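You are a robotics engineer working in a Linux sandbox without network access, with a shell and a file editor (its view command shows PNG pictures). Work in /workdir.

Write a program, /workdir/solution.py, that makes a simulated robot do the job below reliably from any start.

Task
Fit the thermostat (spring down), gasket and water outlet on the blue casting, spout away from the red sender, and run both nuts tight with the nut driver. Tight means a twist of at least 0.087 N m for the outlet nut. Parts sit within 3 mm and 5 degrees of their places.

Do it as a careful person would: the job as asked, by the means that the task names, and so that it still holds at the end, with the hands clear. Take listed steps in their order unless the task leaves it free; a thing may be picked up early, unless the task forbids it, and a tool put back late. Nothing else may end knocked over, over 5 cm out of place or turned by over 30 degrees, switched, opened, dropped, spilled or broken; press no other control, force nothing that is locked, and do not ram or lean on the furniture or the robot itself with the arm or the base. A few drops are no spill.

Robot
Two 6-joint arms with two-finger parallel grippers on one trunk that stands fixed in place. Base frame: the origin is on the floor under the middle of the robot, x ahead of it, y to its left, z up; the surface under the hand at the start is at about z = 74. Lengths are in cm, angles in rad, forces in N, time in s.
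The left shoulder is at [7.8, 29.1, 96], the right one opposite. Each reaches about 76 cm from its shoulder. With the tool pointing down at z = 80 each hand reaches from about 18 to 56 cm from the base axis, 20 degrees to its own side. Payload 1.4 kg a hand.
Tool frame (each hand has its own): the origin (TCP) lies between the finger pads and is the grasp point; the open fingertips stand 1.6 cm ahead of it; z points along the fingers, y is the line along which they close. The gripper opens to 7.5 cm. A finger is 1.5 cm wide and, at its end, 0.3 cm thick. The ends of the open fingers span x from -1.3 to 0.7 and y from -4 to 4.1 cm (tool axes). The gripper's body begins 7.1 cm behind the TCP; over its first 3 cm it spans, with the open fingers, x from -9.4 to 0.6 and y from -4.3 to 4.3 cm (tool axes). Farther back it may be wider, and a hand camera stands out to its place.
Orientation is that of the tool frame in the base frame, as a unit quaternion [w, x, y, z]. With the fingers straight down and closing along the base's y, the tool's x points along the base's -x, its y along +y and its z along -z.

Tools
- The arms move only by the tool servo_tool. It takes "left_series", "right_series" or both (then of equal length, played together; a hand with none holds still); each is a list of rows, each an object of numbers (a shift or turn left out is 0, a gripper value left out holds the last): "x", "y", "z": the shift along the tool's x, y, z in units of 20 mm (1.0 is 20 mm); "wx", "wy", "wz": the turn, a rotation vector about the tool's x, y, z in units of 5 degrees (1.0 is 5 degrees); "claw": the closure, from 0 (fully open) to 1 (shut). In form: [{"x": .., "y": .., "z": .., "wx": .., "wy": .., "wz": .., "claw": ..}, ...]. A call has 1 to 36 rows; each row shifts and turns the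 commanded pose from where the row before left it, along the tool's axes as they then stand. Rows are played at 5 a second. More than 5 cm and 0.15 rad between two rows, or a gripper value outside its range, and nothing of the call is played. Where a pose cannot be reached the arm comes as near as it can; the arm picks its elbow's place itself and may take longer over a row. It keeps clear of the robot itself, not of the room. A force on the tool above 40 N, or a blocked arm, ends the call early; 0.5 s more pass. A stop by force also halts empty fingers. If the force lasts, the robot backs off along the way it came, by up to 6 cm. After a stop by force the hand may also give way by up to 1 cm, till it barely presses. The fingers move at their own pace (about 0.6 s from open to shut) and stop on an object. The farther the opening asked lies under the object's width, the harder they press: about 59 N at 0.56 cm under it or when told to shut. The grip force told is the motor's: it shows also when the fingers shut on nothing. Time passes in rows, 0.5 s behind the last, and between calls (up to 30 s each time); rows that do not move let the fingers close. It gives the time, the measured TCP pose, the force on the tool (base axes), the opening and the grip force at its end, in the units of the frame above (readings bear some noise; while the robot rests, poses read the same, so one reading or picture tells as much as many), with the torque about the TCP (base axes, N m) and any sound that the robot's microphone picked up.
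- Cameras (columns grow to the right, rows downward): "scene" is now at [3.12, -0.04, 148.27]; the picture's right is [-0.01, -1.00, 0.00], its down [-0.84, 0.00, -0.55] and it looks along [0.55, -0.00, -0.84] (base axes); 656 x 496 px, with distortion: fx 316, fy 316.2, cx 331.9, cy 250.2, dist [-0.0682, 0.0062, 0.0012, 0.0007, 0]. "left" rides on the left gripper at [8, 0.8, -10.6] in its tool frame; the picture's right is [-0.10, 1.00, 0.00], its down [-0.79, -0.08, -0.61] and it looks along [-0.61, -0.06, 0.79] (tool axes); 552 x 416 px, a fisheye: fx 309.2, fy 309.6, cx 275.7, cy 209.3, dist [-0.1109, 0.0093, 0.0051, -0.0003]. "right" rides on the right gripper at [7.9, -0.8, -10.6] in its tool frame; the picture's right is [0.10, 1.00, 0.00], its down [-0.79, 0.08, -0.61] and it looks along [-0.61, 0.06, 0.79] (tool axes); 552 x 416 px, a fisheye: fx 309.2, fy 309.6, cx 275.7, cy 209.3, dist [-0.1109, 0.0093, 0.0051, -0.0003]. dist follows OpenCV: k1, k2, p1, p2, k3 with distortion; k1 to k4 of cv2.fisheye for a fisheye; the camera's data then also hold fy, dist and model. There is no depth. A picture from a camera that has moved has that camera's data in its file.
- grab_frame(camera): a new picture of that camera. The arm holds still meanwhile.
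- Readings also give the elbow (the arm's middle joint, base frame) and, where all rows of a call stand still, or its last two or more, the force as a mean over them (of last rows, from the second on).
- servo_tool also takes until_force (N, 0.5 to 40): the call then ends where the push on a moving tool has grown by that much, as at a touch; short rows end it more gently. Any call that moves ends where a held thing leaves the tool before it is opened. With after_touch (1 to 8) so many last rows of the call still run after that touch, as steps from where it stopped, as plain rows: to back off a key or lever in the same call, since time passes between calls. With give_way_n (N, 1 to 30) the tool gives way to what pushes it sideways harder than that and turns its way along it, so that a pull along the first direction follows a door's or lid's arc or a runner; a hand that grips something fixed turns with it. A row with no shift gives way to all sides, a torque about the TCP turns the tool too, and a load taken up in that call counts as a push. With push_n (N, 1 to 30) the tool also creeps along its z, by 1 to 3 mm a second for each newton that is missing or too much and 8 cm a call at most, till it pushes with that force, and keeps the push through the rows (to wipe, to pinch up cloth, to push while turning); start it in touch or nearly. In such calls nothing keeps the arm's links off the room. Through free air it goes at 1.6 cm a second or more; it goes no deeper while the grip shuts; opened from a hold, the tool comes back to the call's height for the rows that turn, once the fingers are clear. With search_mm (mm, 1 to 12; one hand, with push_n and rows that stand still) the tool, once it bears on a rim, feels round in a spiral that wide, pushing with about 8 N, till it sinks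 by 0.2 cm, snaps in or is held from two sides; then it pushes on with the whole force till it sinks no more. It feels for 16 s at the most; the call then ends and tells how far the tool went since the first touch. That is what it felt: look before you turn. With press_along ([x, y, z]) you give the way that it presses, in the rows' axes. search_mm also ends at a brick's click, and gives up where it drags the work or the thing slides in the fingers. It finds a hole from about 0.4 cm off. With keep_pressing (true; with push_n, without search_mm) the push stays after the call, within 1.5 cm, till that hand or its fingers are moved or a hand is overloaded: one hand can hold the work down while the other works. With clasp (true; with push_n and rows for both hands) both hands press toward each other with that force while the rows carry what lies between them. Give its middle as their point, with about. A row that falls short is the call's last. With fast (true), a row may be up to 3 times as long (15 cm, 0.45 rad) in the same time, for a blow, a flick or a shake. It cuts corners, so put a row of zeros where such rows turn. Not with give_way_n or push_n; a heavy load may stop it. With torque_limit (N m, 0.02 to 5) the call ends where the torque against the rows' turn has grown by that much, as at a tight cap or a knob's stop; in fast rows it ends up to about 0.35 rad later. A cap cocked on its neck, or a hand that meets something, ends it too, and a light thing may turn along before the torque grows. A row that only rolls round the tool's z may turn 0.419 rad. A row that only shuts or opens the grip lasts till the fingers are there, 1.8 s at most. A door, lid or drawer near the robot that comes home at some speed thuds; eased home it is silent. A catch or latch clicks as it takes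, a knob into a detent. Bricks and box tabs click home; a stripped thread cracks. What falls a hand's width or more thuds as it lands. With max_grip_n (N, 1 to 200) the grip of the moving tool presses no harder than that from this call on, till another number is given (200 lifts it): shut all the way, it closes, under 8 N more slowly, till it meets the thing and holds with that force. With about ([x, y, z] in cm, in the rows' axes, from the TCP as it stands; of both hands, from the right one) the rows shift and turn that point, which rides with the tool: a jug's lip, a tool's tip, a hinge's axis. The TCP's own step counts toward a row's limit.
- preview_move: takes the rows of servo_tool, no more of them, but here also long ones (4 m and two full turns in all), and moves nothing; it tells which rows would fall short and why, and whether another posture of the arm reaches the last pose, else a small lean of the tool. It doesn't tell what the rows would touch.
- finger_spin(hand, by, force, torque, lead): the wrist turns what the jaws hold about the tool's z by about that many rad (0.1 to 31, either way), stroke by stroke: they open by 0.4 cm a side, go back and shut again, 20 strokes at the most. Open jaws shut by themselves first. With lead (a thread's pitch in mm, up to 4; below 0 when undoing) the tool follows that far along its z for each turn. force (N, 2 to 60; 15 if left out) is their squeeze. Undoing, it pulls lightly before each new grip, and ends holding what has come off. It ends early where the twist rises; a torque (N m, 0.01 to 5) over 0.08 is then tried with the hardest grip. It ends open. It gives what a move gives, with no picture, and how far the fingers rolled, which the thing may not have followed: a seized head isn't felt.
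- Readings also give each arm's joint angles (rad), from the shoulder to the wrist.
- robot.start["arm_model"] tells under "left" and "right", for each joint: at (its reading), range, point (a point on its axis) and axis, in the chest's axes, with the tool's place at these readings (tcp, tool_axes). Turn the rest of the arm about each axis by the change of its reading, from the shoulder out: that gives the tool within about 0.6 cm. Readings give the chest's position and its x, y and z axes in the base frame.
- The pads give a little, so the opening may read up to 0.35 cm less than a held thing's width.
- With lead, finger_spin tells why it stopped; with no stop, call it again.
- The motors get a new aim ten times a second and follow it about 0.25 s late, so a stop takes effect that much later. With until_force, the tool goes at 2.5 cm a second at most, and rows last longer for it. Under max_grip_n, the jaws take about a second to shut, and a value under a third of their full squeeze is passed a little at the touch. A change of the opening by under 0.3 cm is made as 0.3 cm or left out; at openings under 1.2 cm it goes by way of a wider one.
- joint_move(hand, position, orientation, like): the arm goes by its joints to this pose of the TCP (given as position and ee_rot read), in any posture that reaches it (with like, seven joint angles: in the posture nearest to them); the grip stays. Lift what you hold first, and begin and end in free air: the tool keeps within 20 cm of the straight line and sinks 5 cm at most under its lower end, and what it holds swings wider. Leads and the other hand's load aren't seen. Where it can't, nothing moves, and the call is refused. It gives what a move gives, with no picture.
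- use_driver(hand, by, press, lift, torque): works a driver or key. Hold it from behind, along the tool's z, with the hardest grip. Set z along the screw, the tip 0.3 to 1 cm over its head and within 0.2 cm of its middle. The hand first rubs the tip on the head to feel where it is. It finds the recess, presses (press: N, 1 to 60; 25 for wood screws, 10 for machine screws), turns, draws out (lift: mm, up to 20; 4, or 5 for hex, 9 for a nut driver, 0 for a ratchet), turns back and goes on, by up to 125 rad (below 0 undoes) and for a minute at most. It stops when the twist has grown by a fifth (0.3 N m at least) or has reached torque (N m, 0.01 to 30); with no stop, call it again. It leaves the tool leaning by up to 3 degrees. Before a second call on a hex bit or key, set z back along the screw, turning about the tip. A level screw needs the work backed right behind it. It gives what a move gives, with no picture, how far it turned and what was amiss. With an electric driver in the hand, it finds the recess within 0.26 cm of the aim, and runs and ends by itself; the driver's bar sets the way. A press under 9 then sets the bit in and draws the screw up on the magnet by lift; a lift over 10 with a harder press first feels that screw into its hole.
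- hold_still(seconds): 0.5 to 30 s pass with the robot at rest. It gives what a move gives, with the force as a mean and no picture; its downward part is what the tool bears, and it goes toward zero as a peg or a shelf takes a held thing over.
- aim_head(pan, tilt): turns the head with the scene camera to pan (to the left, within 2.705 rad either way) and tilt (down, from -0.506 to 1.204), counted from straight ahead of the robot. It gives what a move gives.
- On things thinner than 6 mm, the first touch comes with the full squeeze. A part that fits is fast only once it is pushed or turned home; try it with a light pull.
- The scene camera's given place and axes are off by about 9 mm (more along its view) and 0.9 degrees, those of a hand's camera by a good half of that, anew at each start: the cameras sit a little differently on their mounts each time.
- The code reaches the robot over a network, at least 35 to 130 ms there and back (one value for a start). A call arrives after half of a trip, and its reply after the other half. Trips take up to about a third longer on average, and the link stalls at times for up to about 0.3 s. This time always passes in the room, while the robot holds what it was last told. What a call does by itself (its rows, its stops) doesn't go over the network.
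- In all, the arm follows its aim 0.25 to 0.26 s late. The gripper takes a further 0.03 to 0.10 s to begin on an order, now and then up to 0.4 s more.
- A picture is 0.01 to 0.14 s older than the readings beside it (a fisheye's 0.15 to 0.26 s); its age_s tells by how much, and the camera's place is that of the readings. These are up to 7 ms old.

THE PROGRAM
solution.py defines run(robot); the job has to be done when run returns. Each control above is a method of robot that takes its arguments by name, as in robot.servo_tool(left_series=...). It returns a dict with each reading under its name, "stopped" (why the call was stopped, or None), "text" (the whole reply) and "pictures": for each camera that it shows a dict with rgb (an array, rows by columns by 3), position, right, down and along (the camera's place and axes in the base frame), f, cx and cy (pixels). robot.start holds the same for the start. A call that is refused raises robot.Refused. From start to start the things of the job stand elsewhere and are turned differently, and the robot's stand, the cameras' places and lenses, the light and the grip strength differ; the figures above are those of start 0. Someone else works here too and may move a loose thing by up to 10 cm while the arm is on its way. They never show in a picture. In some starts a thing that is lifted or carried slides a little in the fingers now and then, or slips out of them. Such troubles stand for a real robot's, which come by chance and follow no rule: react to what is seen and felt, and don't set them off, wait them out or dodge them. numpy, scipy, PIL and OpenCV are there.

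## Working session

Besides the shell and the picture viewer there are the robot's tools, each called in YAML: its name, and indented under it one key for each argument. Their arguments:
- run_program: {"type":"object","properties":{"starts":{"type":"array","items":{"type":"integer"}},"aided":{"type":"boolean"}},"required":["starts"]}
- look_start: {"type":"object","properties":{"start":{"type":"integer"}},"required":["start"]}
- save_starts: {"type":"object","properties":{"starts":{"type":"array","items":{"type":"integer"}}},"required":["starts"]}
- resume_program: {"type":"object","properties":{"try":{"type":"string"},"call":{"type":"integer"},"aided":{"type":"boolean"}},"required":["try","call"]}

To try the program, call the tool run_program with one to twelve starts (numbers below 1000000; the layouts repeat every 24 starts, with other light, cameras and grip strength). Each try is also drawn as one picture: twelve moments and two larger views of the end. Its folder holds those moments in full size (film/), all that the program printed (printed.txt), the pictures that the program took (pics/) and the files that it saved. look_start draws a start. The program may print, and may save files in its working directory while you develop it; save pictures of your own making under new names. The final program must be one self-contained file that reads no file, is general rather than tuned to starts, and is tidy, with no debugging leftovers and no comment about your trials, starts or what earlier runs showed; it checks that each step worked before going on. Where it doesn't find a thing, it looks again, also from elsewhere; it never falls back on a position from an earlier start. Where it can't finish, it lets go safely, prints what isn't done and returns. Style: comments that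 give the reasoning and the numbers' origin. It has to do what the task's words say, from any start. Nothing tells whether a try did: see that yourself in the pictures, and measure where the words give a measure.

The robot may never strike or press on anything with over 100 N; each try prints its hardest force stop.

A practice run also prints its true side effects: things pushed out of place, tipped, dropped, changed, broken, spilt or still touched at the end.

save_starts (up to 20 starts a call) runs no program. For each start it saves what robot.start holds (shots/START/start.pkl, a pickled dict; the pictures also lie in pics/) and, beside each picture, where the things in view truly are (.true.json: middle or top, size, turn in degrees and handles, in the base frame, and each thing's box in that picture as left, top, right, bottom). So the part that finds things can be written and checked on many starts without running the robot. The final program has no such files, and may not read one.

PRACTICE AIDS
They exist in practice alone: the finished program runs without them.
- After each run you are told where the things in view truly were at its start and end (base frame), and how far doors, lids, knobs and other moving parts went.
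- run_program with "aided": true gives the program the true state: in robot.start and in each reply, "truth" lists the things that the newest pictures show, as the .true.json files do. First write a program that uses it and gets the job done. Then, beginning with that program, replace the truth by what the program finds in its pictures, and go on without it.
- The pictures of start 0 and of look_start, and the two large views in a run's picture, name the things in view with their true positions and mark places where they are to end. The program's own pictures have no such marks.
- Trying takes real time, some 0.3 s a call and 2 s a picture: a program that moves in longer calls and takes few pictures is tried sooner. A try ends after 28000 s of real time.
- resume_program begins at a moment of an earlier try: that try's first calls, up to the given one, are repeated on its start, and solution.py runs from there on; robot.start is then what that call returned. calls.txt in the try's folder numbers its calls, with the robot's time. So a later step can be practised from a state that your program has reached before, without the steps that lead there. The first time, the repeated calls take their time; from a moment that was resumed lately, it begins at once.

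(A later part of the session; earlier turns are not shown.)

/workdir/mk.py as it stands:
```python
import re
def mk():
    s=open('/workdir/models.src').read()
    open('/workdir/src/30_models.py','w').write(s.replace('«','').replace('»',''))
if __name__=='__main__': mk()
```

```bash
cd /workdir && cat src/20_vision.py
```

```text
# ---------------------------------------------------------------- shapes

def ring(radius, z=0.0, n=24, start=0.0):
    a = start + np.arange(n) * 2 * np.pi / n
    return np.c_[radius * np.cos(a), radius * np.sin(a), np.full(n, float(z))]


def lathe(profile, n=24, start=0.0):
    """Corner points of a body of revolution; the profile lists (radius, z)."""
    return np.vstack([ring(r, z, n, start) for r, z in profile])


def box(xs, ys, zs):
    return np.array([[x, y, z] for x in xs for y in ys for z in zs], float)


def spaced(line, step):
    """Evenly spaced points along a polyline, with their directions."""
    legs = np.diff(line, axis=0)
    ends = np.r_[0, np.cumsum(np.linalg.norm(legs, axis=1))]
    n = max(1, round(ends[-1] / step))
    s = (np.arange(n) + 0.5) * ends[-1] / n
    i = np.searchsorted(ends, s) - 1
    return line[i] + unit(legs[i]) * (s - ends[i])[:, None], unit(legs[i])


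class Shape:
    """Convex solids, which hide things and are in the way, and the edges by which a camera knows them."""

    def __init__(self, step=0.15):
        self.step = step
        self.solids = []                  # (planes, middle, radius, corners)
        self.edges = np.zeros((0, 18))    # point, direction, two face normals, outward, sharp, paint, solid

    def _note(self, points, along, a, b, out, sharp, paint, solid):
        n = len(points)
        columns = [np.broadcast_to(c, (n, 3)) for c in (points, along, a, b, out)]
        self.edges = np.vstack([self.edges, np.column_stack(columns + [np.broadcast_to(c, n) for c in (sharp, paint, solid)])])

    def solid(self, corners, paint=None, creases=False, step=None):
        """Add a convex solid. With a paint its outline is looked for, with creases its sharp edges too."""
        hull = ConvexHull(corners)
        corners = hull.points
        middle = (corners.min(0) + corners.max(0)) / 2
        planes = hull.equations[np.unique(hull.equations.round(4), axis=0, return_index=True)[1]]
        self.solids.append((planes, middle, np.linalg.norm(corners - middle, axis=1).max(), corners[hull.vertices]))
        if paint is not None:
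            face, side = np.nonzero(hull.neighbors > np.arange(len(hull.simplices))[:, None])
            a, b = hull.equations[face, :3], hull.equations[hull.neighbors[face, side], :3]
            start, end = corners[hull.simplices[face, (side + 1) % 3]], corners[hull.simplices[face, (side + 2) % 3]]
            cos = (a * b).sum(1)
            count = np.where(cos < 0.99999, np.maximum(1, np.linalg.norm(end - start, axis=1) // (step or self.step)), 0).astype(int)
            i = np.repeat(np.arange(len(count)), count)
            s = (np.arange(len(i)) - np.repeat(np.cumsum(count) - count, count) + 0.5) / count[i]
            self._note(start[i] + (end - start)[i] * s[:, None], unit(end - start)[i], a[i], b[i], unit(a + b)[i],
                       creases & (cos[i] < 0.7), paint, len(self.solids) - 1)
        return self

    def line(self, points, normal, paint=0, closed=True, flip=False):
        """Add an edge drawn on the last solid's face; the paint lies to its left, or with flip to its right."""
        points = np.asarray(points, float)
        p, along = spaced(np.vstack([points, points[:1]]) if closed else points, self.step)
        self._note(p, along, normal, normal, np.cross(along, normal) * (-1 if flip else 1), True, paint, len(self.solids) - 1)
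        return self

    def placed(self, t):
        moved = Shape(self.step)
        rot, p = t[:3, :3], t[:3, 3]
        for planes, middle, radius, corners in self.solids:
            normals = planes[:, :3] @ rot.T
            moved.solids.append((np.c_[normals, planes[:, 3] - normals @ p], apply(t, middle), radius, apply(t, corners)))
        moved.edges = self.edges.copy()
        moved.edges[:, :15] = (self.edges[:, :15].reshape(-1, 3) @ rot.T).reshape(-1, 15)
        moved.edges[:, :3] += p
        return moved

    def __add__(self, other):
        both = Shape(self.step)
        both.solids = self.solids + other.solids
        both.edges = np.vstack([self.edges, other.edges])
        both.edges[len(self.edges):, 17] += len(self.solids)
        return both

    def outline(self, eye):
        """The edges that face an eye: outlines, and sharp edges seen from both sides."""
        e = self.edges
        look = unit(eye - e[:, :3])
        a, b = (e[:, 6:9] * look).sum(1), (e[:, 9:12] * look).sum(1)
        rim = (a > 0) != (b > 0)
        keep = rim | ((e[:, 15] > 0) & (np.minimum(a, b) > 0.12))
        e = e[keep]
        e[~rim[keep] & (a != b)[keep], 16] = ANY         # a crease has the same paint on both sides
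        return e

    def hides(self, points, eye, owner=None, margin=-0.03):
        """Which points have a solid (grown by the margin) between them and the eye."""
        hidden = np.zeros(len(points), bool)
        rays = points - eye
        length = np.linalg.norm(rays, axis=1) + 1e-9
        for k, (planes, middle, radius, _) in enumerate(self.solids):
            nearest = np.clip(rays @ (middle - eye) / length ** 2, 0, 1)
            near = ~hidden & (np.linalg.norm(eye + rays * nearest[:, None] - middle, axis=1) < radius + margin)
            if owner is not None:
                near &= owner != k
            if near.any():
                outside, rate = planes[:, :3] @ eye + planes[:, 3] - margin, rays[near] @ planes[:, :3].T
                s = -outside / np.where(rate == 0, 1e-12, rate)
                hidden[near] = np.where(rate < 0, s, 0).max(1).clip(0) < np.where(rate >= 0, s, 1).min(1).clip(None, 1)
        return hidden

    def clearance(self, points, limit=7.0):
        """For each point, about how far it is outside all solids (negative inside), up to a limit."""
        flat = np.reshape(points, (-1, 3))
        least = np.full(len(flat), limit)
        low, high = flat.min(0) - limit, flat.max(0) + limit
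        for planes, _, _, corners in self.solids:
            a, b = corners.min(0), corners.max(0)
            if (a < high).all() and (b > low).all():
                off = np.linalg.norm(np.maximum(0, np.maximum(a - flat, flat - b)), axis=1)
                near = np.flatnonzero(off < least.clip(1e-9))
                depth = (flat[near] @ planes[:, :3].T + planes[:, 3]).max(1)
                least[near] = np.minimum(least[near], np.where(off[near] > 0, np.maximum(depth, off[near]), depth))
        return least.reshape(np.shape(points)[:-1])


# ---------------------------------------------------------------- pictures

def sample(image, uv):
    """Bilinear look-up at any array of pixel places."""
    flat = np.nan_to_num(uv).reshape(-1, 2).astype(np.float32)
    grid = np.vstack([flat, np.zeros((-len(flat) % 1024, 2), np.float32)]).reshape(-1, 1024, 2)
    values = cv2.remap(image, grid, None, cv2.INTER_LINEAR, borderMode=cv2.BORDER_REPLICATE)
    return values.reshape((-1,) + image.shape[2:])[:len(flat)].reshape(uv.shape[:-1] + image.shape[2:])


def ramp(x, low, high):
    return np.clip((x - low) / (high - low), 0, 1)


ANY, WOOD, BLUE, GREEN, BRASS, GREY, BROWN, RED, DARK = range(9)


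class View:
    """A picture with its lens, the camera's pose and whatever stands in front of it."""

    def __init__(self, picture):
        self.rgb = picture['rgb'].astype(np.float32)
        axes = np.c_[picture['right'], picture['down'], picture['along']]
        self.told = frame(picture['position'], Rotation.from_matrix(axes).as_matrix())
        self.pose = self.told
        self.focal = np.array([picture['f'], picture.get('fy', picture['f'])])
        self.middle = np.array([picture['cx'], picture['cy']])
        self.dist = np.array(picture.get('dist', np.zeros(5)), float)
        self.fisheye = picture.get('model') == 'fisheye'
        self.screen = Shape()             # the own hand, in the camera's frame
        self.balance = np.ones(3, np.float32)
        self.maps = {}

    @property
    def eye(self):
        return self.pose[:3, 3]

    def paint(self, paint, blur=0.0):
        """How much each pixel looks like a paint (0 to 1). Colours are told by hue alone, so shade doesn't matter."""
        if not self.maps:
            r, g, b = cv2.split(cv2.GaussianBlur(self.rgb, (0, 0), 0.6) * self.balance)
            total = r + g + b + 8
            warm, yellow = (r - g) / total, (g - b) / total
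            # The limits lie midway between the hues of the things: wood is at (0.06, 0.10), the mat at (-0.08, 0.09).
            self.maps = {(p, 0.0): m.astype(np.float32) for p, m in {
                WOOD: ramp(warm, -0.02, 0.02) * ramp(warm, 0.15, 0.11) * ramp(yellow, 0.03, 0.06) * ramp(yellow, 0.24, 0.18),
                BLUE: ramp(yellow, -0.02, -0.08),
                GREEN: ramp(warm, -0.11, -0.17) * ramp(yellow, 0.06, 0.12),
                BRASS: ramp(yellow, 0.17, 0.25) * ramp(warm, -0.05, 0.0),
                GREY: ramp(yellow, 0.075, 0.04) * ramp(yellow, -0.07, -0.03) * ramp(abs(warm - 0.01), 0.07, 0.04),
                BROWN: ramp(warm, 0.09, 0.14) * ramp(warm, 0.35, 0.28) * ramp(yellow, 0.2, 0.15),
                RED: ramp(warm, 0.25, 0.35),
                DARK: ramp(total / cv2.dilate(total, np.ones((15, 15))), 0.7, 0.4)}.items()}
        if (paint, blur) not in self.maps:
            self.maps[paint, blur] = cv2.GaussianBlur(self.maps[paint, 0.0], (0, 0), blur)
        return self.maps[paint, blur]

    def lens(self, p):
        k = self.dist
        if self.fisheye:
            r = np.hypot(p[..., 0], p[..., 1]) + 1e-12
            t = np.arctan2(r, p[..., 2])
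            bent = t * np.polyval([k[3], k[2], k[1], k[0], 1], t * t)
            return p[..., :2] * (bent / r)[..., None] * self.focal + self.middle
        x, y = (np.clip(p[..., i] / np.maximum(p[..., 2], 1e-3), -1.6, 1.6) for i in (0, 1))
        r2 = x * x + y * y
        g = 1 + r2 * (k[0] + r2 * (k[1] + r2 * k[4]))
        return np.stack([x * g + 2 * k[2] * x * y + k[3] * (r2 + 2 * x * x),
                         y * g + k[2] * (r2 + 2 * y * y) + 2 * k[3] * x * y], -1) * self.focal + self.middle

    def pixels(self, points):
        return self.lens((np.asarray(points, float) - self.eye) @ self.pose[:3, :3])

    def rays(self, uv):
        """Unit rays through pixels, by iterating the lens."""
        want = (np.reshape(uv, (-1, 2)) - self.middle) / self.focal
        guess = want.copy()
        for _ in range(20):
            r = np.linalg.norm(guess, axis=1, keepdims=True) + 1e-12
            ray = np.c_[guess * np.sin(r) / r, np.cos(r)] if self.fisheye else unit(np.c_[guess, np.ones(len(guess))])
            guess += want - (self.lens(ray) - self.middle) / self.focal
        return ray @ self.pose[:3, :3].T

    def on_level(self, uv, z):
        rays = self.rays(uv)
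        return self.eye + rays * ((z - self.eye[2]) / np.minimum(rays[:, 2], -1e-3))[:, None]

    def inside(self, uv, border=4):
        # A fisheye's picture is a disc of 0.93 focal lengths in radius.
        within = (uv > border).all(-1) & (uv < np.array(self.rgb.shape[1::-1]) - 1 - border).all(-1)
        return within & (np.linalg.norm((uv - self.middle) / self.focal, axis=-1) < (0.9 if self.fisheye else 1.3))

    def shows(self, points, others=None):
        """Which points are in the picture and not behind the own hand or the other things."""
        points = np.reshape(points, (-1, 3))
        seen = self.inside(self.pixels(points)) & ~self.screen.hides(apply(inv(self.pose), points), np.zeros(3), margin=0.08)
        return seen if others is None else seen & ~others.hides(points, self.eye)

    def edges_of(self, shape, t, others=None, cell=3.0):
        """The edges of a shape at pose t that this picture should show, about one per cell of pixels."""
        eye = apply(inv(t), self.eye)
        e = shape.outline(eye)
        uv = self.pixels(apply(t, e[:, :3]))
        keep = np.flatnonzero(self.inside(uv))
        e = e[keep[np.unique((uv[keep] // cell) @ [1, 1000], return_index=True)[1]]]
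        e = e[~shape.hides(e[:, :3], eye, e[:, 17])]
        return e[self.shows(apply(t, e[:, :3]), others)]

    def normals(self, edges, t):
        """Where edges fall in the picture, and their outward normals there."""
        p = apply(t, edges[:, :3])
        uv = self.pixels(p)
        along = unit(self.pixels(p + 0.01 * edges[:, 3:6] @ t[:3, :3].T) - uv)
        normal = np.c_[along[:, 1], -along[:, 0]]
        out = self.pixels(p + 0.01 * edges[:, 12:15] @ t[:3, :3].T) - uv
        return uv, normal * np.where((normal * out).sum(1) < 0, -1, 1)[:, None]

    def steps(self, uv, normal, paints, reach):
        """The strongest steps in colour along each normal: their offsets (px) and strengths."""
        s = np.arange(-np.ceil(reach) - 1, np.ceil(reach) + 1.1, 0.5)
        along = np.c_[-normal[:, 1], normal[:, 0]][:, None]
        places = uv[:, None] + s[:, None] * normal[:, None]
        profile = sum(sample(self.rgb, places + k * along) for k in (-0.8, 0, 0.8)) / 3
        slope = np.linalg.norm(profile[:, 2:] - profile[:, :-2], axis=2)
        a, b, c = slope[:, :-2], slope[:, 1:-1], slope[:, 2:]
        offset = s[2:-2] + 0.25 * (a - c) / np.minimum(a - 2 * b + c, -1e-6)
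        # Below 3 grey levels a pixel a step is grain; beyond some 20 it is no surer for being stronger.
        strength = np.where((b >= a) & (b > c), ramp(b, 2.5, 6) * (0.4 + 0.6 * b / (b + 12)), 0)
        for paint in np.unique(paints[paints != ANY]):
            like = sample(self.paint(int(paint)), places[paints == paint])
            like = np.pad(like, ((0, 0), (2, 2)), 'edge')
            strength[paints == paint] *= 0.3 + 0.7 * ramp(like[:, :-8] - like[:, 8:], 0, 0.4)
        best = np.argsort(-strength, axis=1)[:, :3 if reach < 5 else 5]
        return np.take_along_axis(offset, best, 1), np.take_along_axis(strength, best, 1)


class Fit:
    """A pose found by edges: its change x from the guess, the covariance of x, and the share of edges met."""

    def __init__(self, pose, x, cov, share, count):
        self.pose, self.x, self.cov, self.share, self.count = pose, x, cov, share, count


def covariance(spread):
    return (np.diag(np.square(spread)) if np.ndim(spread) == 1 else spread) + 1e-10 * np.eye(6)


def fit_edges(shape, guess, views, prior, others=None, start=None, widest=6.0, weigh=None):
    """Slide a shape's edges onto the pictures' edges. The pose is guess @ screw(x), with x ~ N(0, prior)."""
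    prior = covariance(prior)
    stiff = np.linalg.inv(prior)
    x = np.zeros(6) if start is None else np.array(start, float)
    cov, share, count = prior, 0.0, 0
    reaches = [r for r in (14, 9, 6, 4, 3, 2) if r <= widest] + [2, 1.5]
    for k, reach in enumerate(reaches):
        t = guess @ screw(x)
        if k in (0, len(reaches) - 3):
            edges = [v.edges_of(shape, t, others) for v in views]
        nudged = [guess @ screw(x + 1e-4 * d) for d in np.eye(6)]
        jac, offsets, strengths, weights = [], [], [], []
        for v, e in zip(views, edges):
            if len(e):
                uv, normal = v.normals(e, t)
                jac.append(np.stack([((v.pixels(apply(n, e[:, :3])) - uv) * normal).sum(1) * 1e4 for n in nudged], 1))
                offset, strength = v.steps(uv, normal, e[:, 16], reach)
                offsets.append(offset)
                strengths.append(strength)
                weights.append(np.ones(len(e)) if weigh is None else weigh(e))
        if not jac:
            break
        jac, offsets, strengths, weights = (np.concatenate(a) for a in (jac, offsets, strengths, weights))
        dx = np.zeros(6)
        for width in np.geomspace(0.6 * reach, max(0.3 * reach, 0.55), 4):
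            # Each edge point is shared among its candidate steps and the chance that none is right.
            match = strengths * np.exp(-0.5 * ((offsets - (jac @ dx)[:, None]) / width) ** 2)
            total = match.sum(1)
            aim = (match * offsets).sum(1) / (total + 1e-9)
            # Neighbouring points err alike, so each counts as a reading with an error of 1.2 px.
            w = weights * total / (total + 0.15) / max(1.2, width) ** 2
            info = jac.T @ (jac * w[:, None])
            cov = np.linalg.inv(info + stiff)
            dx = cov @ (jac.T @ (w * aim) - stiff @ x)
        x = x + dx
        met = (strengths * np.exp(-0.5 * ((offsets - (jac @ dx)[:, None]) / 0.7) ** 2)).max(1)
        share, count = np.average(ramp(met, 0.05, 0.45), weights=weights + 1e-9), len(met)
    return Fit(guess @ screw(x), x, cov, share, count)


def search_paint(shape, guess, views, prior, others=None):
    """Draw many poses from the prior and close in on those whose outline has the right colours on its inside.

    Returns the best change x from the guess (see fit_edges) and its score, from 0 to 1."""
    root = np.linalg.cholesky(covariance(prior))
    parts = []
    for v in views:
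        e = v.edges_of(shape, guess, others)
        e = e[e[:, 16] != ANY]
        e = e[::len(e) // 400 + 1]
        if len(e):
            uv, normal = v.normals(e, guess)
            rate = np.stack([(v.pixels(apply(guess @ screw(1e-3 * d), e[:, :3])) - uv) * 1e3 for d in root.T])
            parts += [(v, int(p), uv[i], normal[i], rate[:, i]) for p in np.unique(e[:, 16]) for i in [e[:, 16] == p]]
    if not parts:
        return np.zeros(6), 0.0
    reach = np.sqrt(np.median(np.concatenate([(rate ** 2).sum((0, 2)) for *_, rate in parts])))
    size = np.sqrt(np.concatenate([uv for _, _, uv, *_ in parts]).var(0).sum())
    dice = np.random.default_rng(0)
    z, spread = np.zeros((1, 6)), 1.3
    while True:
        z = np.vstack([z, z[dice.integers(len(z), size=1500)] + spread * dice.normal(size=(1500, 6))])
        blur = float(np.clip(round(min(0.3 * reach * spread, 0.3 * size)), 1, 10))
        score = 0
        for v, paint, uv, normal, rate in parts:
            places = uv + np.tensordot(z, rate, 1)
            colour = v.paint(paint, blur)
            score += (sample(colour, places - 1.5 * blur * normal) - sample(colour, places + 1.5 * blur * normal)).sum(1)
        score = score / sum(len(uv) for _, _, uv, *_ in parts)
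        best = np.argsort(-score + 0.003 * (z * z).sum(1))[:20]
        z, spread = z[best], 0.6 * spread
        if reach * spread < 1.0:
            return root @ z[0], score[best[0]]


def locate(shape, guess, views, prior, others=None, weigh=None, draws=6):
    """Fit edges from several beginnings, since parallel edges a few pixels apart can trap a single fit."""
    prior = covariance(prior)
    starts = [None, search_paint(shape, guess, views, prior, others)[0]]
    starts += list(np.random.default_rng(1).multivariate_normal(np.zeros(6), prior, draws))
    fits = [fit_edges(shape, guess, views, prior, others, x, 4, weigh) for x in starts]
    most = max(f.count for f in fits)
    return max(fits, key=lambda f: f.share * min(f.count, 0.8 * most) - 0.3 * f.x @ np.linalg.solve(prior, f.x))
```

```bash
cd /workdir && cat src/30_models.py src/40_estimate.py
```

```text
# ---------------------------------------------------------------- the things of the job
# All sizes are in cm and were measured by fitting these outlines to close pictures. The board's frame has
# its origin in the middle of the casting's face, x away from the red sender and y along the two studs.

TABLE, BOARD_TOP = -7.0, -5.5
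STUD_Y, STUD_TOP = 4.6, 1.55
GASKET_THICK, FLANGE_THICK, NUT_HIGH = 0.15, 0.7, 0.88
HOLDER = np.array([-3.5, -29.0, -2.5])
SEAT = -0.2


def lozenge(z):
    return np.vstack([ring(3.7, z, 48), ring(1.2, z) + STUD_Y * Y, ring(1.2, z) - STUD_Y * Y])


def lozenge_line(z):
    points = lozenge(z)
    return points[ConvexHull(points[:, :2]).vertices]


def pillow(x, y, low, high, r):
    """A box with rounded edges."""
    ball = lathe([(r * np.cos(a), r * np.sin(a)) for a in np.radians([-90, -50, -15, 15, 50, 90])], 8, np.pi / 8)
    return (box((r - x, x - r), (r - y, y - r), (low + r, high - r))[:, None] + ball).reshape(-1, 3)


def make_board():
    s = Shape(0.3).solid(box((-10, 20), (-34, 34), (TABLE, BOARD_TOP)), WOOD, True, 0.8)
    s.line(box((-9.55, -7.9), (-8.5, 8.5), [BOARD_TOP])[[0, 2, 3, 1]], Z, DARK)             # the label
    for side in (-1, 1):                                                                  # cleats, rails, pegs
        s.solid(box((side * 4.6, side * 5.75), (-5.6, 5.6), (BOARD_TOP, -4.9)), BROWN, True)
        s.solid(box((-2.7, 2.7), (side * 8.1, side * 9.27), (BOARD_TOP, -4.9)), BROWN, True)
        s.solid(box((2.5, 10.5), (22 + side * 2.15, 22 + side * 2.65), (BOARD_TOP, -4.7)), BROWN, True)
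        s.solid(lathe([(0.3, BOARD_TOP), (0.3, -5.0)], 8) + [-4.7, -17.5 + 2.5 * side, 0])
    for middle, half, hole in ((np.array([-3.5, 19, -2.7]), 2.6, 1.9), (HOLDER, 2.0, 0.86)):  # two blocks with holes
        s.solid(box((-half, half), (-half, half), (BOARD_TOP - middle[2], 0)) + middle, BROWN, True)
        s.line(ring(hole) + middle, Z, ANY)
    return s


def make_casting(bare):
    s = Shape(0.2).solid(pillow(4.5, 8.0, BOARD_TOP, -4.35, 0.3), BLUE, step=0.3)
    s.solid(pillow(3.9, 6.87, BOARD_TOP, -3.0, 0.5), ANY, step=0.3)
    for profile, n, paint in (([(0.95, 3.5), (0.95, 4.6)], 6, BRASS), ([(0.7, 4.6), (0.7, 5.85)], 16, RED)):
        s.solid(apply(turn(Y, -np.pi / 2), lathe(profile, n, np.pi / 6)) - 2.0 * Z, paint)  # the sender
    s.solid(apply(turn(X, -np.pi / 2), lathe([(0.8, 5.6), (0.8, 9.9)], 16)) - 2.05 * Z, BRASS)
    s.solid(np.vstack([lozenge(-3.2), lozenge(0)]), ANY, True)
    if bare:
        s.line(ring(2.8, 0, 48), Z, BLUE).line(ring(1.85, SEAT, 48), Z, ANY)
    for side in (-1, 1):
        s.solid(lathe([(0.29, 0), (0.28, 1.47), (0.2, STUD_TOP)], 12) + side * STUD_Y * Y, ANY, step=0.1)
    return s


def make_thermostat():
    """The origin is in the underside of the flange; the spring hangs below."""
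    s = Shape(0.1).solid(lathe([(1.27, -2.2), (1.27, 0)]), ANY)
    s.solid(lathe([(0.5, -2.5), (1.8, 0)]))
    s.solid(lathe([(2.66, 0), (2.69, 0.14)], 48), BRASS)
    s.solid(lathe([(1.55, 0.14), (1.55, 1.06)], 32), ANY, True)
    return s.solid(lathe([(1.0, 1.06), (0.5, 1.8)], 8))


def make_gasket():
    s = Shape(0.12)
    for part in np.array_split(np.arange(48), 8):
        a = np.r_[part, part[-1] + 1] * np.pi / 24
        rays = np.c_[np.cos(a), np.sin(a), 0 * a]
        planes = ConvexHull(lozenge(0)[:, :2]).equations
        outer = 1 / (rays[:, :2] @ planes[:, :2].T / -planes[:, 2]).max(1)
        flat = np.vstack([rays * 2.55, rays * outer[:, None] * 0.97])
        s.solid(np.vstack([flat + 0.05 * Z, flat + 0.1 * Z]))
    s.line(lozenge_line(GASKET_THICK / 2), Z, GREEN).line(ring(2.36, GASKET_THICK / 2, 48), Z, GREEN, flip=True)
    for side in (-1, 1):
        s.line(ring(0.33, GASKET_THICK / 2, 16) + side * STUD_Y * Y, Z, GREEN, flip=True)
    return s


def make_outlet():
    """The origin is in the underside of the flange; the spout points along x."""
    s = Shape(0.15).solid(np.vstack([lozenge(0), lozenge(FLANGE_THICK)]), GREY, True)
    for side in (-1, 1):
        s.line(ring(0.35, FLANGE_THICK, 16) + side * STUD_Y * Y, Z, ANY)
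    s.solid(lathe([(2.61, FLANGE_THICK), (2.61, 2.45), (2.36, 3.2), (1.9, 3.6), (1.0, 3.95)], 32), ANY)
    spout = shift(0.8, 0, 3.55) @ turn(Y, 1.08)
    s.solid(apply(spout, lathe([(1.47, 0), (1.47, 5.5)])), GREY)
    return s.solid(apply(spout, lathe([(1.47, 4.75), (1.63, 5.08), (1.47, 5.54)])), GREY)


def make_nut():
    """The origin is in its middle; two flats face along y."""
    s = Shape(0.06).solid(lathe([(0.585, -NUT_HIGH / 2), (0.585, NUT_HIGH / 2)], 6), BRASS, True)
    return s.line(ring(0.32, NUT_HIGH / 2, 16), Z, ANY).line(ring(0.32, -NUT_HIGH / 2, 16), -Z, ANY)


def make_driver():
    """The origin is in the mouth of the socket; two flats of the handle face along y."""
    s = Shape(0.12).solid(lathe([(0.75, 0), (0.75, 1.86), (0.44, 2.22)]), ANY)
    s.solid(lathe([(0.44, 2.0), (0.44, 4.1)], 12), ANY)
    return s.solid(lathe([(0.96, 4.02), (1.71, 4.86), (1.71, 9.34), (1.23, 9.8)], 6), BRASS)


# A finger is a wedge with a flat front at x = 0.72: its thickness and its rear edge along the tool's z.
FINGER_Z = np.array([1.6, 0.6, -0.4, -1.4, -2.4, -3.4, -4.4, -5.4, -6.2])
FINGER_THICK = np.array([0.28, 0.4, 0.56, 0.75, 1.16, 1.57, 1.99, 2.4, 2.49])
FINGER_BACK = np.array([-0.75, -1.43, -2.23, -2.86, -3.5, -4.17, -4.88, -6.1, -8.0])


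def make_fingers(opening):
    """Both fingers in the tool's frame. Only the edges that the hand's own camera sees well are noted."""
    s = Shape(0.1)
    for side in (-1, 1):
        outer = np.c_[np.full(9, 0.72), side * (opening / 2 + FINGER_THICK), FINGER_Z]
        inner = np.c_[np.full(9, 0.72), np.full(9, side * (opening / 2 + 0.08)), FINGER_Z]
        rear = np.c_[FINGER_BACK, inner[:, 1], FINGER_Z]
        for part in (slice(0, 4), slice(3, 9)):
            s.solid(np.vstack([outer[part], inner[part], rear[part], rear[part] + side * 0.2 * Y]))
        for line in (outer, rear[:7], np.array([inner[0], rear[0]]), np.array([outer[0], inner[0]])):
            s.line(line, unit([0.6, 0, -0.8]), ANY, closed=False)
    return s


def make_palm():
    return Shape().solid(box((-9.4, 0.9), (-6.5, 6.5), (-10.0, -6.3)))


BOARD, CASTING, BARE_CASTING = make_board(), make_casting(False), make_casting(True)
THERMOSTAT, GASKET, OUTLET, NUT, DRIVER = make_thermostat(), make_gasket(), make_outlet(), make_nut(), make_driver()
PALM = make_palm()


# ---------------------------------------------------------------- where a hand truly is

class Estimate:
    """A Kalman filter for the errors of one arm, in the board's frame.

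    The motors' readings miss the true hand by degrees. The errors are: a fixed offset in each joint, a slack in each
    joint that changes as it moves, the camera's seat on the hand, and where the arm's foot stands."""

    OFFSET, SLACK, SEAT, FOOT = (slice(6 * i, 6 * i + 6) for i in range(4))
    PLAY = np.array([0.12, 0.15, 0.2, 0.3, 0.3, 0.3]) * DEG

    def __init__(self, arm, mount, board):
        self.arm, self.nominal_mount = arm, mount
        self.foot = inv(board) @ frame(arm.root)
        self.x = np.zeros(24)
        spread = np.r_[np.array([1, 1.2, 1.5, 2.5, 2.5, 2.5]) * DEG, self.PLAY, [0.45] * 3, [0.5 * DEG] * 3,
                       1.5, 1.5, 0.4, 0.15 * DEG, 0.15 * DEG, DEG]
        self.cov = np.diag(spread ** 2)

    def base(self, x=None):
        x = self.x if x is None else x
        return self.foot @ screw(x[self.FOOT]) @ frame(-self.arm.root)

    def tool(self, q, x=None):
        x = self.x if x is None else x
        return self.base(x) @ self.arm.forward(q + x[self.OFFSET] + x[self.SLACK])

    def mount(self, x=None):
        return self.nominal_mount @ screw((self.x if x is None else x)[self.SEAT])

    def angles(self, poses):
        """The readings at which the tool truly has these poses."""
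        return self.arm.inverse(inv(self.base()) @ poses) - self.x[self.OFFSET] - self.x[self.SLACK]

    def moved(self, change):
        """The slack is forgotten as the joints move."""
        keep = np.ones(24)
        keep[self.SLACK] = np.exp(-(abs(change) + 0.3 * abs(change).max()) / 0.3)
        self.x *= keep
        self.cov *= np.outer(keep, keep)
        self.cov[self.SLACK, self.SLACK] += np.diag(self.PLAY ** 2 * (1 - keep[self.SLACK] ** 2))

    def rates(self, relative):
        back = inv(relative(self.x))
        return np.stack([unscrew(back @ relative(self.x + 1e-5 * d)) * 1e5 for d in np.eye(24)], 1)

    def learn(self, relative, measure, noise):
        """relative(x) is a shape's pose as the camera would see it; measure(prior) gives a Fit about that, or None."""
        rates, before = self.rates(relative), relative(self.x)
        prior = rates @ self.cov @ rates.T + covariance(noise)
        fit = measure(prior)
        if fit is not None:
            gain = self.cov @ rates.T @ np.linalg.inv(prior)
            found = before @ screw(fit.x)
            # The first corrections are large, so a second step takes up what the linear one leaves.
            self.x += gain @ fit.x
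            self.x += gain @ unscrew(inv(relative(self.x)) @ found) * (np.linalg.norm(fit.x[:3]) > 0.5)
            self.cov -= gain @ (prior - fit.cov) @ gain.T
        return fit
```

```bash
cd /workdir && cat src/50_hand.py src/60_bench.py
```

```text
# ---------------------------------------------------------------- a hand

WIDEST = 7.5


def hand_balls(opening):
    """Balls (x, y, z, radius; tool frame) that cover the hand; the radii include a margin, the least at the tips."""
    zs = np.array([1.6, 1.1, 0.6, 0.1, -0.4, -1.4, -2.4, -3.4, -4.4, -5.4, -6.4])
    thick, back = np.interp(-zs, -FINGER_Z, FINGER_THICK), np.interp(-zs, -FINGER_Z, FINGER_BACK)
    balls = [[0.72 + s * (b - 0.72), side * (opening / 2 + out * t * (1 - 0.6 * s)), z, 0.06 * (1.6 - z)]
             for z, t, b in zip(zs, thick, back) for side in (-1, 1) for s in (0, 0.5, 1) for out in (0, 1)]
    balls += [[x, y, -8.3, 2.2] for x in (-8, -4.4, -0.8) for y in (-3.5, 0, 3.5)]      # palm
    balls += [[-4.4, 0, z, 5.0] for z in (-13, -17, -21)]                               # wrist
    balls += [[x, 0, -12, 1.8] for x in (2, 4, 6)] + [[9, 0, -11.8, 3.3]]               # camera on its stalk
    return np.array(balls)


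def pinch(point, heading, lean, depth):
    """The tool's pose with its fingertips `depth` below a point that lies midway across the pads."""
    x, z = np.r_[0.72, 0.72, FINGER_BACK[:6]], np.r_[-6, 1.6, FINGER_Z[:6]]
    ahead, up = z * np.sin(lean) - x * np.cos(lean), -x * np.sin(lean) - z * np.cos(lean)
    low = up.argmin()
    level = up[low] + depth
    middle = (np.interp(level, up[low::-1], ahead[low::-1]) + np.interp(level, up[low:], ahead[low:])) / 2
    return frame(point) @ turn(Z, heading) @ shift(-middle, 0, -level) @ turn(Y, -lean) @ DOWN


def raised(t, height):
    return shift(0, 0, height) @ t


def eased(n):
    """Shares of a way for n rows that start and stop softly."""
    return (1 - np.cos(np.arange(1, n + 1) * np.pi / n)) / 2


class Hand:
    """One arm. Poses are those of the true tool in the board's frame, unless they are called read or sent."""

    def __init__(self, robot, side):
        self.robot, self.side = robot, side
        self.arm = Linkage(robot.start['arm_model'][side], robot.start['chest position'])
        self.estimate = self.q = self.held = self.grip = None
        self.take(robot.start)
        self.sent = self.read
        self.mount = inv(self.read) @ View(robot.start['pictures'][side]).told
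        outward = np.sign(self.arm.root[1])
        self.rest = self.arm.inverse(tool_pose([25, 42 * outward, 98], 0.5 * outward, 0))
        self.finger_looks = 0

    @property
    def pose(self):
        return self.estimate.tool(self.q)

    def note(self, read):
        q = self.arm.inverse(read)
        if np.isfinite(q).all():
            if self.estimate:
                self.estimate.moved(q - self.q)
            self.read, self.q = read, q

    def take(self, reply):
        w, x, y, z = reply[self.side + '_ee_rot']
        self.note(frame(reply[self.side + '_position'], Rotation.from_quat([x, y, z, w]).as_matrix()))
        self.opening = reply[self.side + '_opening']
        self.force, self.torque = np.array(reply[self.side + '_ft_force']), np.array(reply[self.side + '_torque'])
        self.reply = reply

    # -- moving

    def play(self, sent, openings=None, **options):
        """Send poses as rows; returns why the robot stopped early, or None."""
        rows = []
        for pose, opening in zip(sent, np.broadcast_to(np.array(openings), len(sent))):
            step = unscrew(inv(self.sent) @ pose)
            rows.append(dict(zip(('x', 'y', 'z', 'wx', 'wy', 'wz'), np.r_[step[:3] / 2, step[3:] / (5 * DEG)].tolist())))
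            if opening is not None:
                rows[-1]['claw'] = float(np.clip(1 - opening / WIDEST, 0, 1))
            self.sent = pose
        for i in range(0, len(rows), 36):
            self.take(self.robot.servo_tool(**{self.side + '_series': rows[i:i + 36]}, **options))
            if self.reply['stopped']:
                break
        # Rows count from the robot's own aim, which it moves when it stops or can't reach.
        distance, angle = gap(self.sent, self.read)
        if self.reply['stopped'] or distance > 1.2 or angle > 0.1:
            self.sent = self.read
        return self.reply['stopped']

    def commands(self, poses):
        angles = self.estimate.angles(np.array(poses))
        if self.arm.room(angles).min() < 0:
            raise Failed(f'a pose is out of the {self.side} arm\'s reach')
        return [self.arm.forward(q) for q in angles]

    def swing(self, waypoints, opening=None):
        """Go through joint angles at up to 20 cm and 0.7 rad a second."""
        self.sent = blend(self.sent, self.read, 0.5)
        sent, here = [], self.arm.inverse(self.sent)
        for there in waypoints:
            for n in range(2, 200):
                leg = [self.arm.forward(here + s * (there - here)) for s in np.r_[0, eased(n)]]
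                if (np.array([gap(a, b) for a, b in zip(leg, leg[1:])]) < [4.0, 0.14]).all():
                    break
            sent, here = sent + leg[1:], there
        return self.play(sent + sent[-1:], opening)

    def line(self, target, speed=6.0, opening=None, **options):
        """Go straight to a pose at up to `speed` cm a second."""
        start, end = self.sent, self.commands([target])[0]
        distance, angle = gap(start, end)
        n = int(np.ceil(max(1, 8 * distance / speed, 12 * angle)))
        return self.play([blend(start, end, s) for s in eased(n)] + [end], opening, **options)

    def settle(self, target, within=0.04, tries=4):
        """Friction leaves the arm 1 to 2 mm short of its aim: aim beyond by what is missing."""
        want = self.commands([target])[0]
        for _ in range(tries):
            distance, angle = gap(self.read, want)
            if distance < within and angle < 10 * within * DEG + DEG or distance > 1.0:
                break
            self.play([self.sent @ screw(0.8 * unscrew(inv(self.read) @ want))] * 2)

    def jaws(self, opening, squeeze=200):
        self.play([self.sent] * 5, opening, max_grip_n=squeeze)

    # -- seeing

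    def camera(self, x=None):
        return self.estimate.tool(self.q, x) @ self.estimate.mount(x)

    def see_fingers(self, view):
        """The fingers' outline tells how the camera sits on the hand, which is off by up to a centimetre."""
        fingers = make_fingers(self.opening)
        view.pose = self.estimate.mount()

        def measure(prior):
            start = None
            if not self.finger_looks:
                light = cv2.GaussianBlur(np.log(view.rgb.mean(2) + 10), (0, 0), 1)
                slope = np.hypot(cv2.Sobel(light, -1, 1, 0), cv2.Sobel(light, -1, 0, 1)).clip(0, 0.8)
                shifts = np.stack(np.meshgrid(*[np.arange(-1.44, 1.45, 0.08)] * 3), -1).reshape(-1, 1, 3)
                score = sample(cv2.GaussianBlur(slope, (0, 0), 1), view.pixels(fingers.edges[::5, :3] + shifts)).mean(1)
                start = np.r_[shifts[score.argmax(), 0], 0, 0, 0]
            fit = fit_edges(fingers, np.eye(4), [view], prior, start=start, widest=2 if self.finger_looks else 4)
            return fit if fit.share > 0.6 else None

        if self.estimate.learn(lambda x: inv(self.estimate.mount(x)), measure, [0.03] * 3 + [0.003] * 3):
            self.finger_looks += 1

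    def look(self, scenery, others):
        """Take a picture and correct the estimate by where the scenery shows in it."""
        view = View(self.robot.grab_frame(camera=self.side)['pictures'][self.side])
        self.note(view.told @ inv(self.mount))
        if not self.held and self.opening > 4 and self.finger_looks < 8:
            self.see_fingers(view)
        view.screen = (make_fingers(self.opening) + PALM).placed(inv(self.estimate.mount()))
        view.pose = self.camera()

        def measure(prior):
            # What is near the fingers counts most: errors of the lens then shift both alike.
            tip = self.pose[:3, 3]
            fit = locate(scenery, np.eye(4), [view], prior, others,
                         lambda e: 1 / (0.6 + (np.linalg.norm(e[:, :3] - tip, axis=1) / 20) ** 2))
            return fit if fit.share > 0.5 and fit.count > 80 else None

        view.fit = self.estimate.learn(lambda x: inv(self.camera(x)), measure, [0.01] * 3 + [0.0005] * 3)
        view.pose = self.camera()
        return view


# ---------------------------------------------------------------- the bench as the robot knows it

class Thing:
    """A loose thing. Its grasps are tool poses in its own frame; `foot` is its origin's height when it stands."""

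    def __init__(self, name, shape, foot, width, room, squeeze, grasps, drop=0.0):
        self.name, self.shape, self.foot, self.width, self.squeeze = name, shape, foot, width, squeeze
        self.open, self.drop = width + room, drop
        # No grasp in which the open hand would be inside the thing.
        grasps, balls = np.array(grasps), hand_balls(self.open)
        self.grasps = grasps[(shape.clearance(spread_out(grasps, balls)) - balls[:, 3]).min(1) > 0]
        corners = np.vstack([solid[3] for solid in shape.solids])
        corners = corners[np.unique(np.round(corners / 0.7), axis=0, return_index=True)[1]]
        self.balls = np.c_[corners, np.zeros(len(corners))]
        self.pose = None
        self.fitted = False


def spread_out(poses, balls):
    return np.einsum('nij,bj->nbi', poses[:, :3, :3], balls[:, :3]) + poses[:, None, :3, 3]


def degrees(*args):
    return np.arange(*args) * DEG


def spun(t, step):
    return np.array([t @ turn(Z, a) for a in degrees(0, 360, step)])


def pinches(point, depth, headings, leans):
    return [pinch(point, heading, lean, depth) for heading in headings for lean in leans]


class Bench:
    """Both hands, where everything is, and moving among it."""

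    def __init__(self, robot):
        self.robot = robot
        self.hands = [Hand(robot, 'left'), Hand(robot, 'right')]
        self.thermostat = Thing('thermostat', THERMOSTAT, 2.5, 3.1, 1.6, 40,
                                pinches([0, 0, 0.72], 0.45, degrees(0, 360, 15), degrees(-45, 61, 7.5)))
        # The gasket is taken by its wall, between the rails that it lies on, and lightly.
        self.gasket = Thing('gasket', GASKET, 0.0, 1.35, 1.0, 8, [
            g for a in np.r_[degrees(-20, 21, 10), degrees(160, 201, 10)]
            for g in pinches(apply(turn(Z, a), [3.02, 0, 0.08]), 0.45, [a - 90 * DEG, a + 90 * DEG], degrees(0, 51, 7.5))],
            drop=0.5)
        self.outlet = Thing('outlet', OUTLET, 0.0, 5.2, 1.6, 200,
                            pinches([0, 0, 2.0], 0.95, degrees(0, 360, 10), degrees(0, 61, 7.5)))
        self.nuts = [Thing('nut', NUT, NUT_HIGH / 2, 1.0, 1.2, 30,
                           pinches([0, 0, 0], 0.3, degrees(0, 360, 60), degrees(0, 46, 5))) for _ in range(2)]
        self.driver = Thing('nut driver', DRIVER, 0.0, 2.85, 1.8, 200,
                            pinches([0, 0, 7.4], 2.0, degrees(0, 360, 60), degrees(10, 66, 5)))
        self.things = [self.thermostat, self.gasket, self.outlet, self.driver] + self.nuts
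        self.room = Shape()

    def other(self, hand):
        return self.hands[hand is self.hands[0]]

    def set_board(self, board):
        """Start the arms' estimates from the board's pose in the base frame."""
        for hand in self.hands:
            hand.estimate = Estimate(hand.arm, hand.mount, board)
        # The table, the instruction poster behind the board, and the robot's own beam.
        self.room = Shape().solid(box((-60, 60), (-90, 90), (TABLE - 9, TABLE))).solid(box((20.7, 40), (-23, 23), (TABLE, 25)))
        self.room += Shape().solid(box((0, 17), (-45, 45), (74, 93))).placed(inv(board))

    def loose(self, but=()):
        for hand in self.hands:
            if hand.held:
                hand.held.pose = hand.pose @ hand.grip
        return sum((t.shape.placed(t.pose) for t in self.things if t.pose is not None and not t.fitted and t not in but), Shape())

    def scenery(self):
        """What stays put: the cameras find their own place by it."""
        fitted = [t.shape.placed(t.pose) for t in self.things if t.fitted]
        return sum(fitted, BOARD + (CASTING if fitted else BARE_CASTING))

    def all_but(self, *things):
        rest = [t.shape.placed(t.pose) for t in self.things if t.fitted and t not in things]
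        return sum(rest, self.loose(things) + BOARD + CASTING)

    def look(self, hand):
        return hand.look(self.scenery(), self.loose())

    # -- getting about

    def clearances(self, poses, balls, obstacles):
        return (obstacles.clearance(spread_out(np.asarray(poses), balls)) - balls[:, 3]).min(1)

    def travel(self, hand, target, opening=None):
        """Swing the arm to a pose, over whatever is in the way."""
        balls = hand_balls(max(hand.opening, opening or 0))
        if hand.held:
            balls = np.vstack([balls, np.c_[apply(hand.grip, hand.held.balls[:, :3]), hand.held.balls[:, 3]]])
        obstacles = self.all_but(hand.held) + self.room

        def above(pose, height):
            """Higher up the arm reaches less far, so draw back as well where needed."""
            back = unit((apply(hand.estimate.base(), hand.arm.root) - pose[:3, 3]) * [1, 1, 0])
            angles = hand.estimate.angles(np.array([frame(s * back + height * Z) @ pose for s in range(height + 1)]))
            good = np.flatnonzero(hand.arm.room(angles) > 0.01)
            return [angles[good[0]]] if height and len(good) else []

        goal = hand.estimate.angles(target)
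        if hand.arm.room(goal) < 0:
            raise Failed(f'a pose is out of the {hand.side} arm\'s reach')
        needed = min(1.5, self.clearances([hand.pose, target], balls, obstacles).min() - 0.1)
        heights = sorted(((a, b) for a in (0, 4, 9, 15) for b in (0, 4, 9, 15)), key=sum)
        for way in [above(hand.pose, a) + above(target, b) + [goal] for a, b in heights]:
            path = np.vstack([np.linspace(a, b, int(2 + 50 * abs(a - b).max())) for a, b in zip([hand.q] + way, way)])
            if self.clearances([hand.estimate.tool(q) for q in path], balls, obstacles).min() >= needed:
                if hand.swing(way, opening):
                    raise Failed(f'the {hand.side} arm was stopped on its way')
                return
        raise Failed(f'no free way for the {hand.side} arm')

    def park(self, hand):
        if abs(hand.q - hand.rest).max() > 0.1:
            self.travel(hand, hand.estimate.tool(hand.rest))

    def go(self, hand, target, opening=None):
        self.park(self.other(hand))
        self.travel(hand, target, opening)

    def costs(self, hand, poses, opening, obstacles, hover=3.0):
        """How awkward each tool pose is, with the way down to it; infinite where it can't be had."""
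        shape = poses.shape[:-2]
        poses, back = np.unique(poses.reshape(-1, 4, 4).round(3), axis=0, return_inverse=True)
        cost = np.zeros(len(poses))
        for height in (0, hover):
            q = hand.estimate.angles(raised(poses, height))
            # A nearly straight elbow makes the hand's place uncertain.
            cost += np.where(hand.arm.room(q) > 0.06, 2 * np.maximum(0, 1.0 - q[:, 2] - hand.arm.bend) ** 2
                             + 0.03 * q[:, 5] ** 2 + 0.05 * q[:, 4] ** 2, np.inf)
        good = np.flatnonzero(np.isfinite(cost))
        if len(good):
            balls = hand_balls(opening)
            free = np.minimum(*[self.clearances(raised(poses[good], h), balls, obstacles) for h in (0.35, hover)])
            cost[good] += np.where(free > 0.1, 2 * np.maximum(0, 0.45 - free), np.inf)
        return cost[back.ravel()].reshape(shape)

    def plan(self, thing, goals, hands=None):
        """The hand, grasp and goal with which a thing is best carried to one of the goals, with the cost."""
        obstacles = self.all_but(thing) + self.room
        lean = np.arccos(-thing.grasps[:, 2, 2]) * np.sign(-thing.grasps[:, 2, 0] + 1e-9)
        best = (np.inf, None, None, None)
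        for hand in hands or self.hands:
            taking = self.costs(hand, thing.pose @ thing.grasps, thing.open, obstacles) + (lean - 0.45) ** 2
            good = np.flatnonzero(np.isfinite(taking))
            if len(good):
                leaving = raised(goals[:, None] @ thing.grasps[good], thing.drop)
                cost = taking[good] + self.costs(hand, leaving, thing.width + 0.5, obstacles)
                goal, grasp = np.unravel_index(cost.argmin(), cost.shape)
                if cost.min() < best[0]:
                    best = (cost.min(), hand, thing.grasps[good[grasp]], goals[goal])
        return best
```

```bash
cd /workdir && cat devtools.py e4.py x.py b.sh
```

```text
# ---------------------------------------------------------------- DEV
import pickle, os, time
np.set_printoptions(precision=2, suppress=True, linewidth=170)
class Spy:
    def __init__(s, robot): s._r = robot; s.calls = 0; s.start = robot.start; s.truth = robot.start.get('truth'); s.Refused = robot.Refused; s.t = 0
    def __getattr__(s, n):
        if n.startswith('_'): raise AttributeError(n)
        f = getattr(s._r, n)
        def g(**k):
            r = f(**k); s.calls += 1
            if 'pictures' in r and r['pictures'] and r.get('truth'): s.truth = r['truth']
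            s.t = r.get('time_s', s.t)
            if r.get('stopped'): print(f'  [{s.calls}] STOP', r['stopped'])
            if r.get('sound') or r.get('sounds'): print(f'  [{s.calls}] sound', r.get('sound'), r.get('sounds'))
            return r
        return g
class _P(pickle.Pickler):
    def persistent_id(s, o): return 'robot' if isinstance(o, Spy) else None
    def reducer_override(s, o):
        if isinstance(o, type) and o.__name__ in _MINE: return (eval, ('__import__("builtins")._cls["%s"]' % o.__name__,))
        return NotImplemented
_MINE = ('Hand', 'Bench', 'Thing', 'Shape', 'Estimate', 'Linkage', 'View', 'Fit', 'Job')
import builtins
builtins._cls = globals()
def dump(o, name):
    with open(name, 'wb') as f: _P(f).dump(o)
def undump(name, robot=None):
    class U(pickle.Unpickler):
        def persistent_load(s, p): return robot
    return U(open(name, 'rb')).load()
def checkpoint(b, name):
    dump((b, b.robot.calls, getattr(b.robot, 'origin', None)), f'ck_{name}.pkl'); print(f'== checkpoint {name} at call {b.robot.calls}, t={b.robot.t:.0f}')
def resume(robot, path):
    b, robot.calls, robot.origin = undump(path, robot)
    return b
def true(robot, name):
    return [(np.array(t['centre']) - robot.origin, t['yaw'], t['tilt']) for t in robot.truth if t['name'].endswith(name)]
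def overlay(robot, v, items, name, centre=None, r=70):
    sc = 2 if centre is None else max(2, int(300 / r))
    im = cv2.resize((255 * (v.rgb[..., ::-1] / 255.) ** .75).astype(np.uint8), None, fx=sc, fy=sc, interpolation=cv2.INTER_CUBIC)
    for shape, t, others in items:
        e = v.edges_of(shape, t, others)
        if not len(e): continue
        uv, n = v.normals(e, t); o, s = v.steps(uv, n, e[:, 16], 2); ok = (s * np.exp(-.5 * (o / .7) ** 2)).max(1) > 0.2
        for u, k in zip(uv, ok): cv2.circle(im, tuple(int(a) for a in ((u + .5) * sc - .5) * 8), int(8 * max(.6, sc / 5)), (0, 255, 0) if k else (0, 0, 255), -1, cv2.LINE_AA, 3)
    if centre is not None:
        c = (v.pixels(centre) * sc).astype(int); r = int(r * sc); im = cv2.copyMakeBorder(im, r, r, r, r, 0); c = np.clip(c, 0, np.array(im.shape[1::-1]) - 2 * r); im = im[c[1]:c[1] + 2 * r, c[0]:c[0] + 2 * r]
    cv2.imwrite(f'o_{robot.calls:03d}_{name}.png', im[::-1, ::-1] if v.fisheye else im)
def begin(robot):
    b=Bench(robot); L,R=b.hands
    for h in b.hands:
        h.estimate=Estimate(h.arm,h.mount,np.eye(4)); h.swing([h.rest])
    robot.aim_head(pan=0,tilt=1.0); robot.grab_frame(camera='scene')
    g=[t for t in robot.truth if 'gasket' in t['name']][0]['centre']; robot.origin=np.r_[np.array(g[:2])-[6.5,22],81]
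    b.set_board(frame(robot.origin+[.5,-.5,0]))
    for t,n in((b.thermostat,'wax thermostat'),(b.gasket,'gasket'),(b.outlet,'water outlet'),(b.driver,'driver')):
        c,yaw,tilt=true(robot,n)[0]; yaw=(yaw+90)*DEG
        t.pose={'thermostat':frame(c+[0,0,.7]),'gasket':shift(6.5,22,-4.7),'outlet':frame(np.r_[c[:2],-5.5])@turn(Z,yaw)@shift(-1.35,0,0),'nut driver':frame(c-[0,0,4.9])}[t.name]
    for t,(c,yaw,tilt) in zip(b.nuts,true(robot,'outlet nut')): t.pose=frame(np.r_[c[:2],(-7 if c[2]<-6 else -5.5)+t.foot])@turn(Z,(yaw+90)*DEG)
    for h,s in zip(b.hands,(1,-1)):
        for p,hd,ln in(([-13,10*s,14],-20*s,10),([-9,8*s,10],-40*s,30)):
            b.go(h,tool_pose(p,hd*DEG,ln*DEG)); see(b,h)
    return b
def see(b,h):
    p=h.pose; v=b.look(h); print(f'  [{b.robot.calls}] look',h.side,v.fit and '%.2f %d'%(v.fit.share,v.fit.count),(h.pose[:3,3]-p[:3,3])*10); return v
def refit(b,t,v,prior):
    o=b.all_but(t); f=locate(t.shape,t.pose,[v],prior,o); print('   ',t.name,'%.2f %d'%(f.share,f.count),f.x[:3]*10,f.x[3:]/DEG,'sd',np.sqrt(np.diag(f.cov))[:3]*10)
    overlay(b.robot,v,[(t.shape,f.pose,o)],t.name,f.pose[:3,3],40 if t.name=='nut' else 140); return f
def pick(b,t,goals,hands=None):
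    c,h,g,goal=b.plan(t,goals,hands); print('plan',t.name,c,h.side,'lean',np.arccos(-g[2,2])/DEG,'q',h.estimate.angles(t.pose@g)/DEG,h.estimate.angles(goal@g)/DEG)
    b.go(h,raised(t.pose@g,3.5),t.open); t.pose=refit(b,t,see(b,h),[.2,.2,.01,.002,.002,.05]).pose
    h.line(raised(t.pose@g,1.0)); t.pose=refit(b,t,see(b,h),[.1,.1,.01,.002,.002,.03]).pose
    h.line(t.pose@g,3); print('  err',(h.pose[:3,3]-(t.pose@g)[:3,3])*10); h.settle(t.pose@g); print('  err',(h.pose[:3,3]-(t.pose@g)[:3,3])*10,h.force)
    before=h.pose
    h.jaws(0,t.squeeze); print('  grip',h.opening,h.reply[h.side+'_grip_force'],h.force,(h.pose[:3,3]-before[:3,3])*10)
    h.held=t; h.grip=inv(h.pose)@t.pose; h.grip=shift(0,(inv(g)[1,3]-h.grip[1,3]),0)@h.grip
    h.line(raised(h.pose,3.5)); held(b,h,see(b,h),.1)
    return h,goal
def held(b,h,v,s):
    t=h.held; b.loose(); f=refit(b,t,v,[s,s,s,s/2,s/2,s/2]); h.grip=inv(h.pose)@f.pose
    print('    est',f.pose[:3,3],rotvec(f.pose)/DEG,'true',true(b.robot,{'thermostat':'wax thermostat','outlet':'water outlet','nut':'outlet nut'}.get(t.name,t.name)))
def hover(b,h,goal,hs):
    b.go(h,raised(goal,hs[0]+2)@inv(h.grip)); held(b,h,see(b,h),.05)
    for z in hs:
        h.line(raised(goal,z)@inv(h.grip),3); h.settle(raised(goal,z)@inv(h.grip)); held(b,h,see(b,h),.03)
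def put(b,h,goal,hs,drop,room):
    t=h.held; hover(b,h,goal,hs)
    h.settle(raised(goal,hs[-1])@inv(h.grip)); print('  force',h.force)
    h.line(raised(goal,drop)@inv(h.grip),2); print('  down',(h.pose@h.grip)[:3,3]-goal[:3,3],h.force); held(b,h,see(b,h),.03)
    h.jaws(h.opening+room); h.held=None; t.pose=goal; h.line(raised(h.pose,4),4)
    refit(b,t,see(b,h),[.1,.1,.1,.03,.03,.03]); t.fitted=True; print('    true',b.robot.truth and [(k['name'],np.array(k['centre'])-b.robot.origin,k['yaw'],k['tilt']) for k in b.robot.truth if t.name in k['name']])
def run(robot):
    robot=Spy(robot); b=resume(robot,'/workdir/runs/007_start2/ck_begin.pkl'); h=b.hands[0]
    T=tool_pose([0,2,8],-30*DEG,30*DEG); b.go(h,T)
    def rep(tag): print('%-8s t=%.1f'%(tag,robot.t),'sent-s0',(h.sent[:3,3]-s0[:3,3])*10,'read-sent',(h.read[:3,3]-h.sent[:3,3])*10,'dq',(h.q-h.arm.inverse(h.sent))/DEG,'F',h.force)
    s0=h.sent; rep('go')
    for i in range(4): h.take(robot.hold_still(seconds=.7)); rep('hold')
    for ax in (Z,X,Y):
        for d in [-1]*4+[1]*4:
            h.play([frame(ax*d*.1)@h.sent]*2); rep('step')
    for d in (-1,-1,1,1):
        s=h.sent; h.play([frame(Z*d*u)@s for u in eased(5)]+[frame(Z*d)@s]); rep('1cm'); h.take(robot.hold_still(seconds=1)); rep('hold')
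    for d in (-1,-1,1,1):
        s=h.sent; h.play([frame(Z*d*u)@s for u in np.linspace(0,1,21)[1:]]); rep('1cm slow'); h.take(robot.hold_still(seconds=1)); rep('hold')
    for i in range(3): h.play([h.sent]*5); rep('rows')
    print(h.reply['text'])
#!/bin/sh
cd /workdir; python mk.py; cat src/[0-8]*.py devtools.py "$@" > solution.py; python -c "import ast;ast.parse(open('/workdir/solution.py').read())"
```

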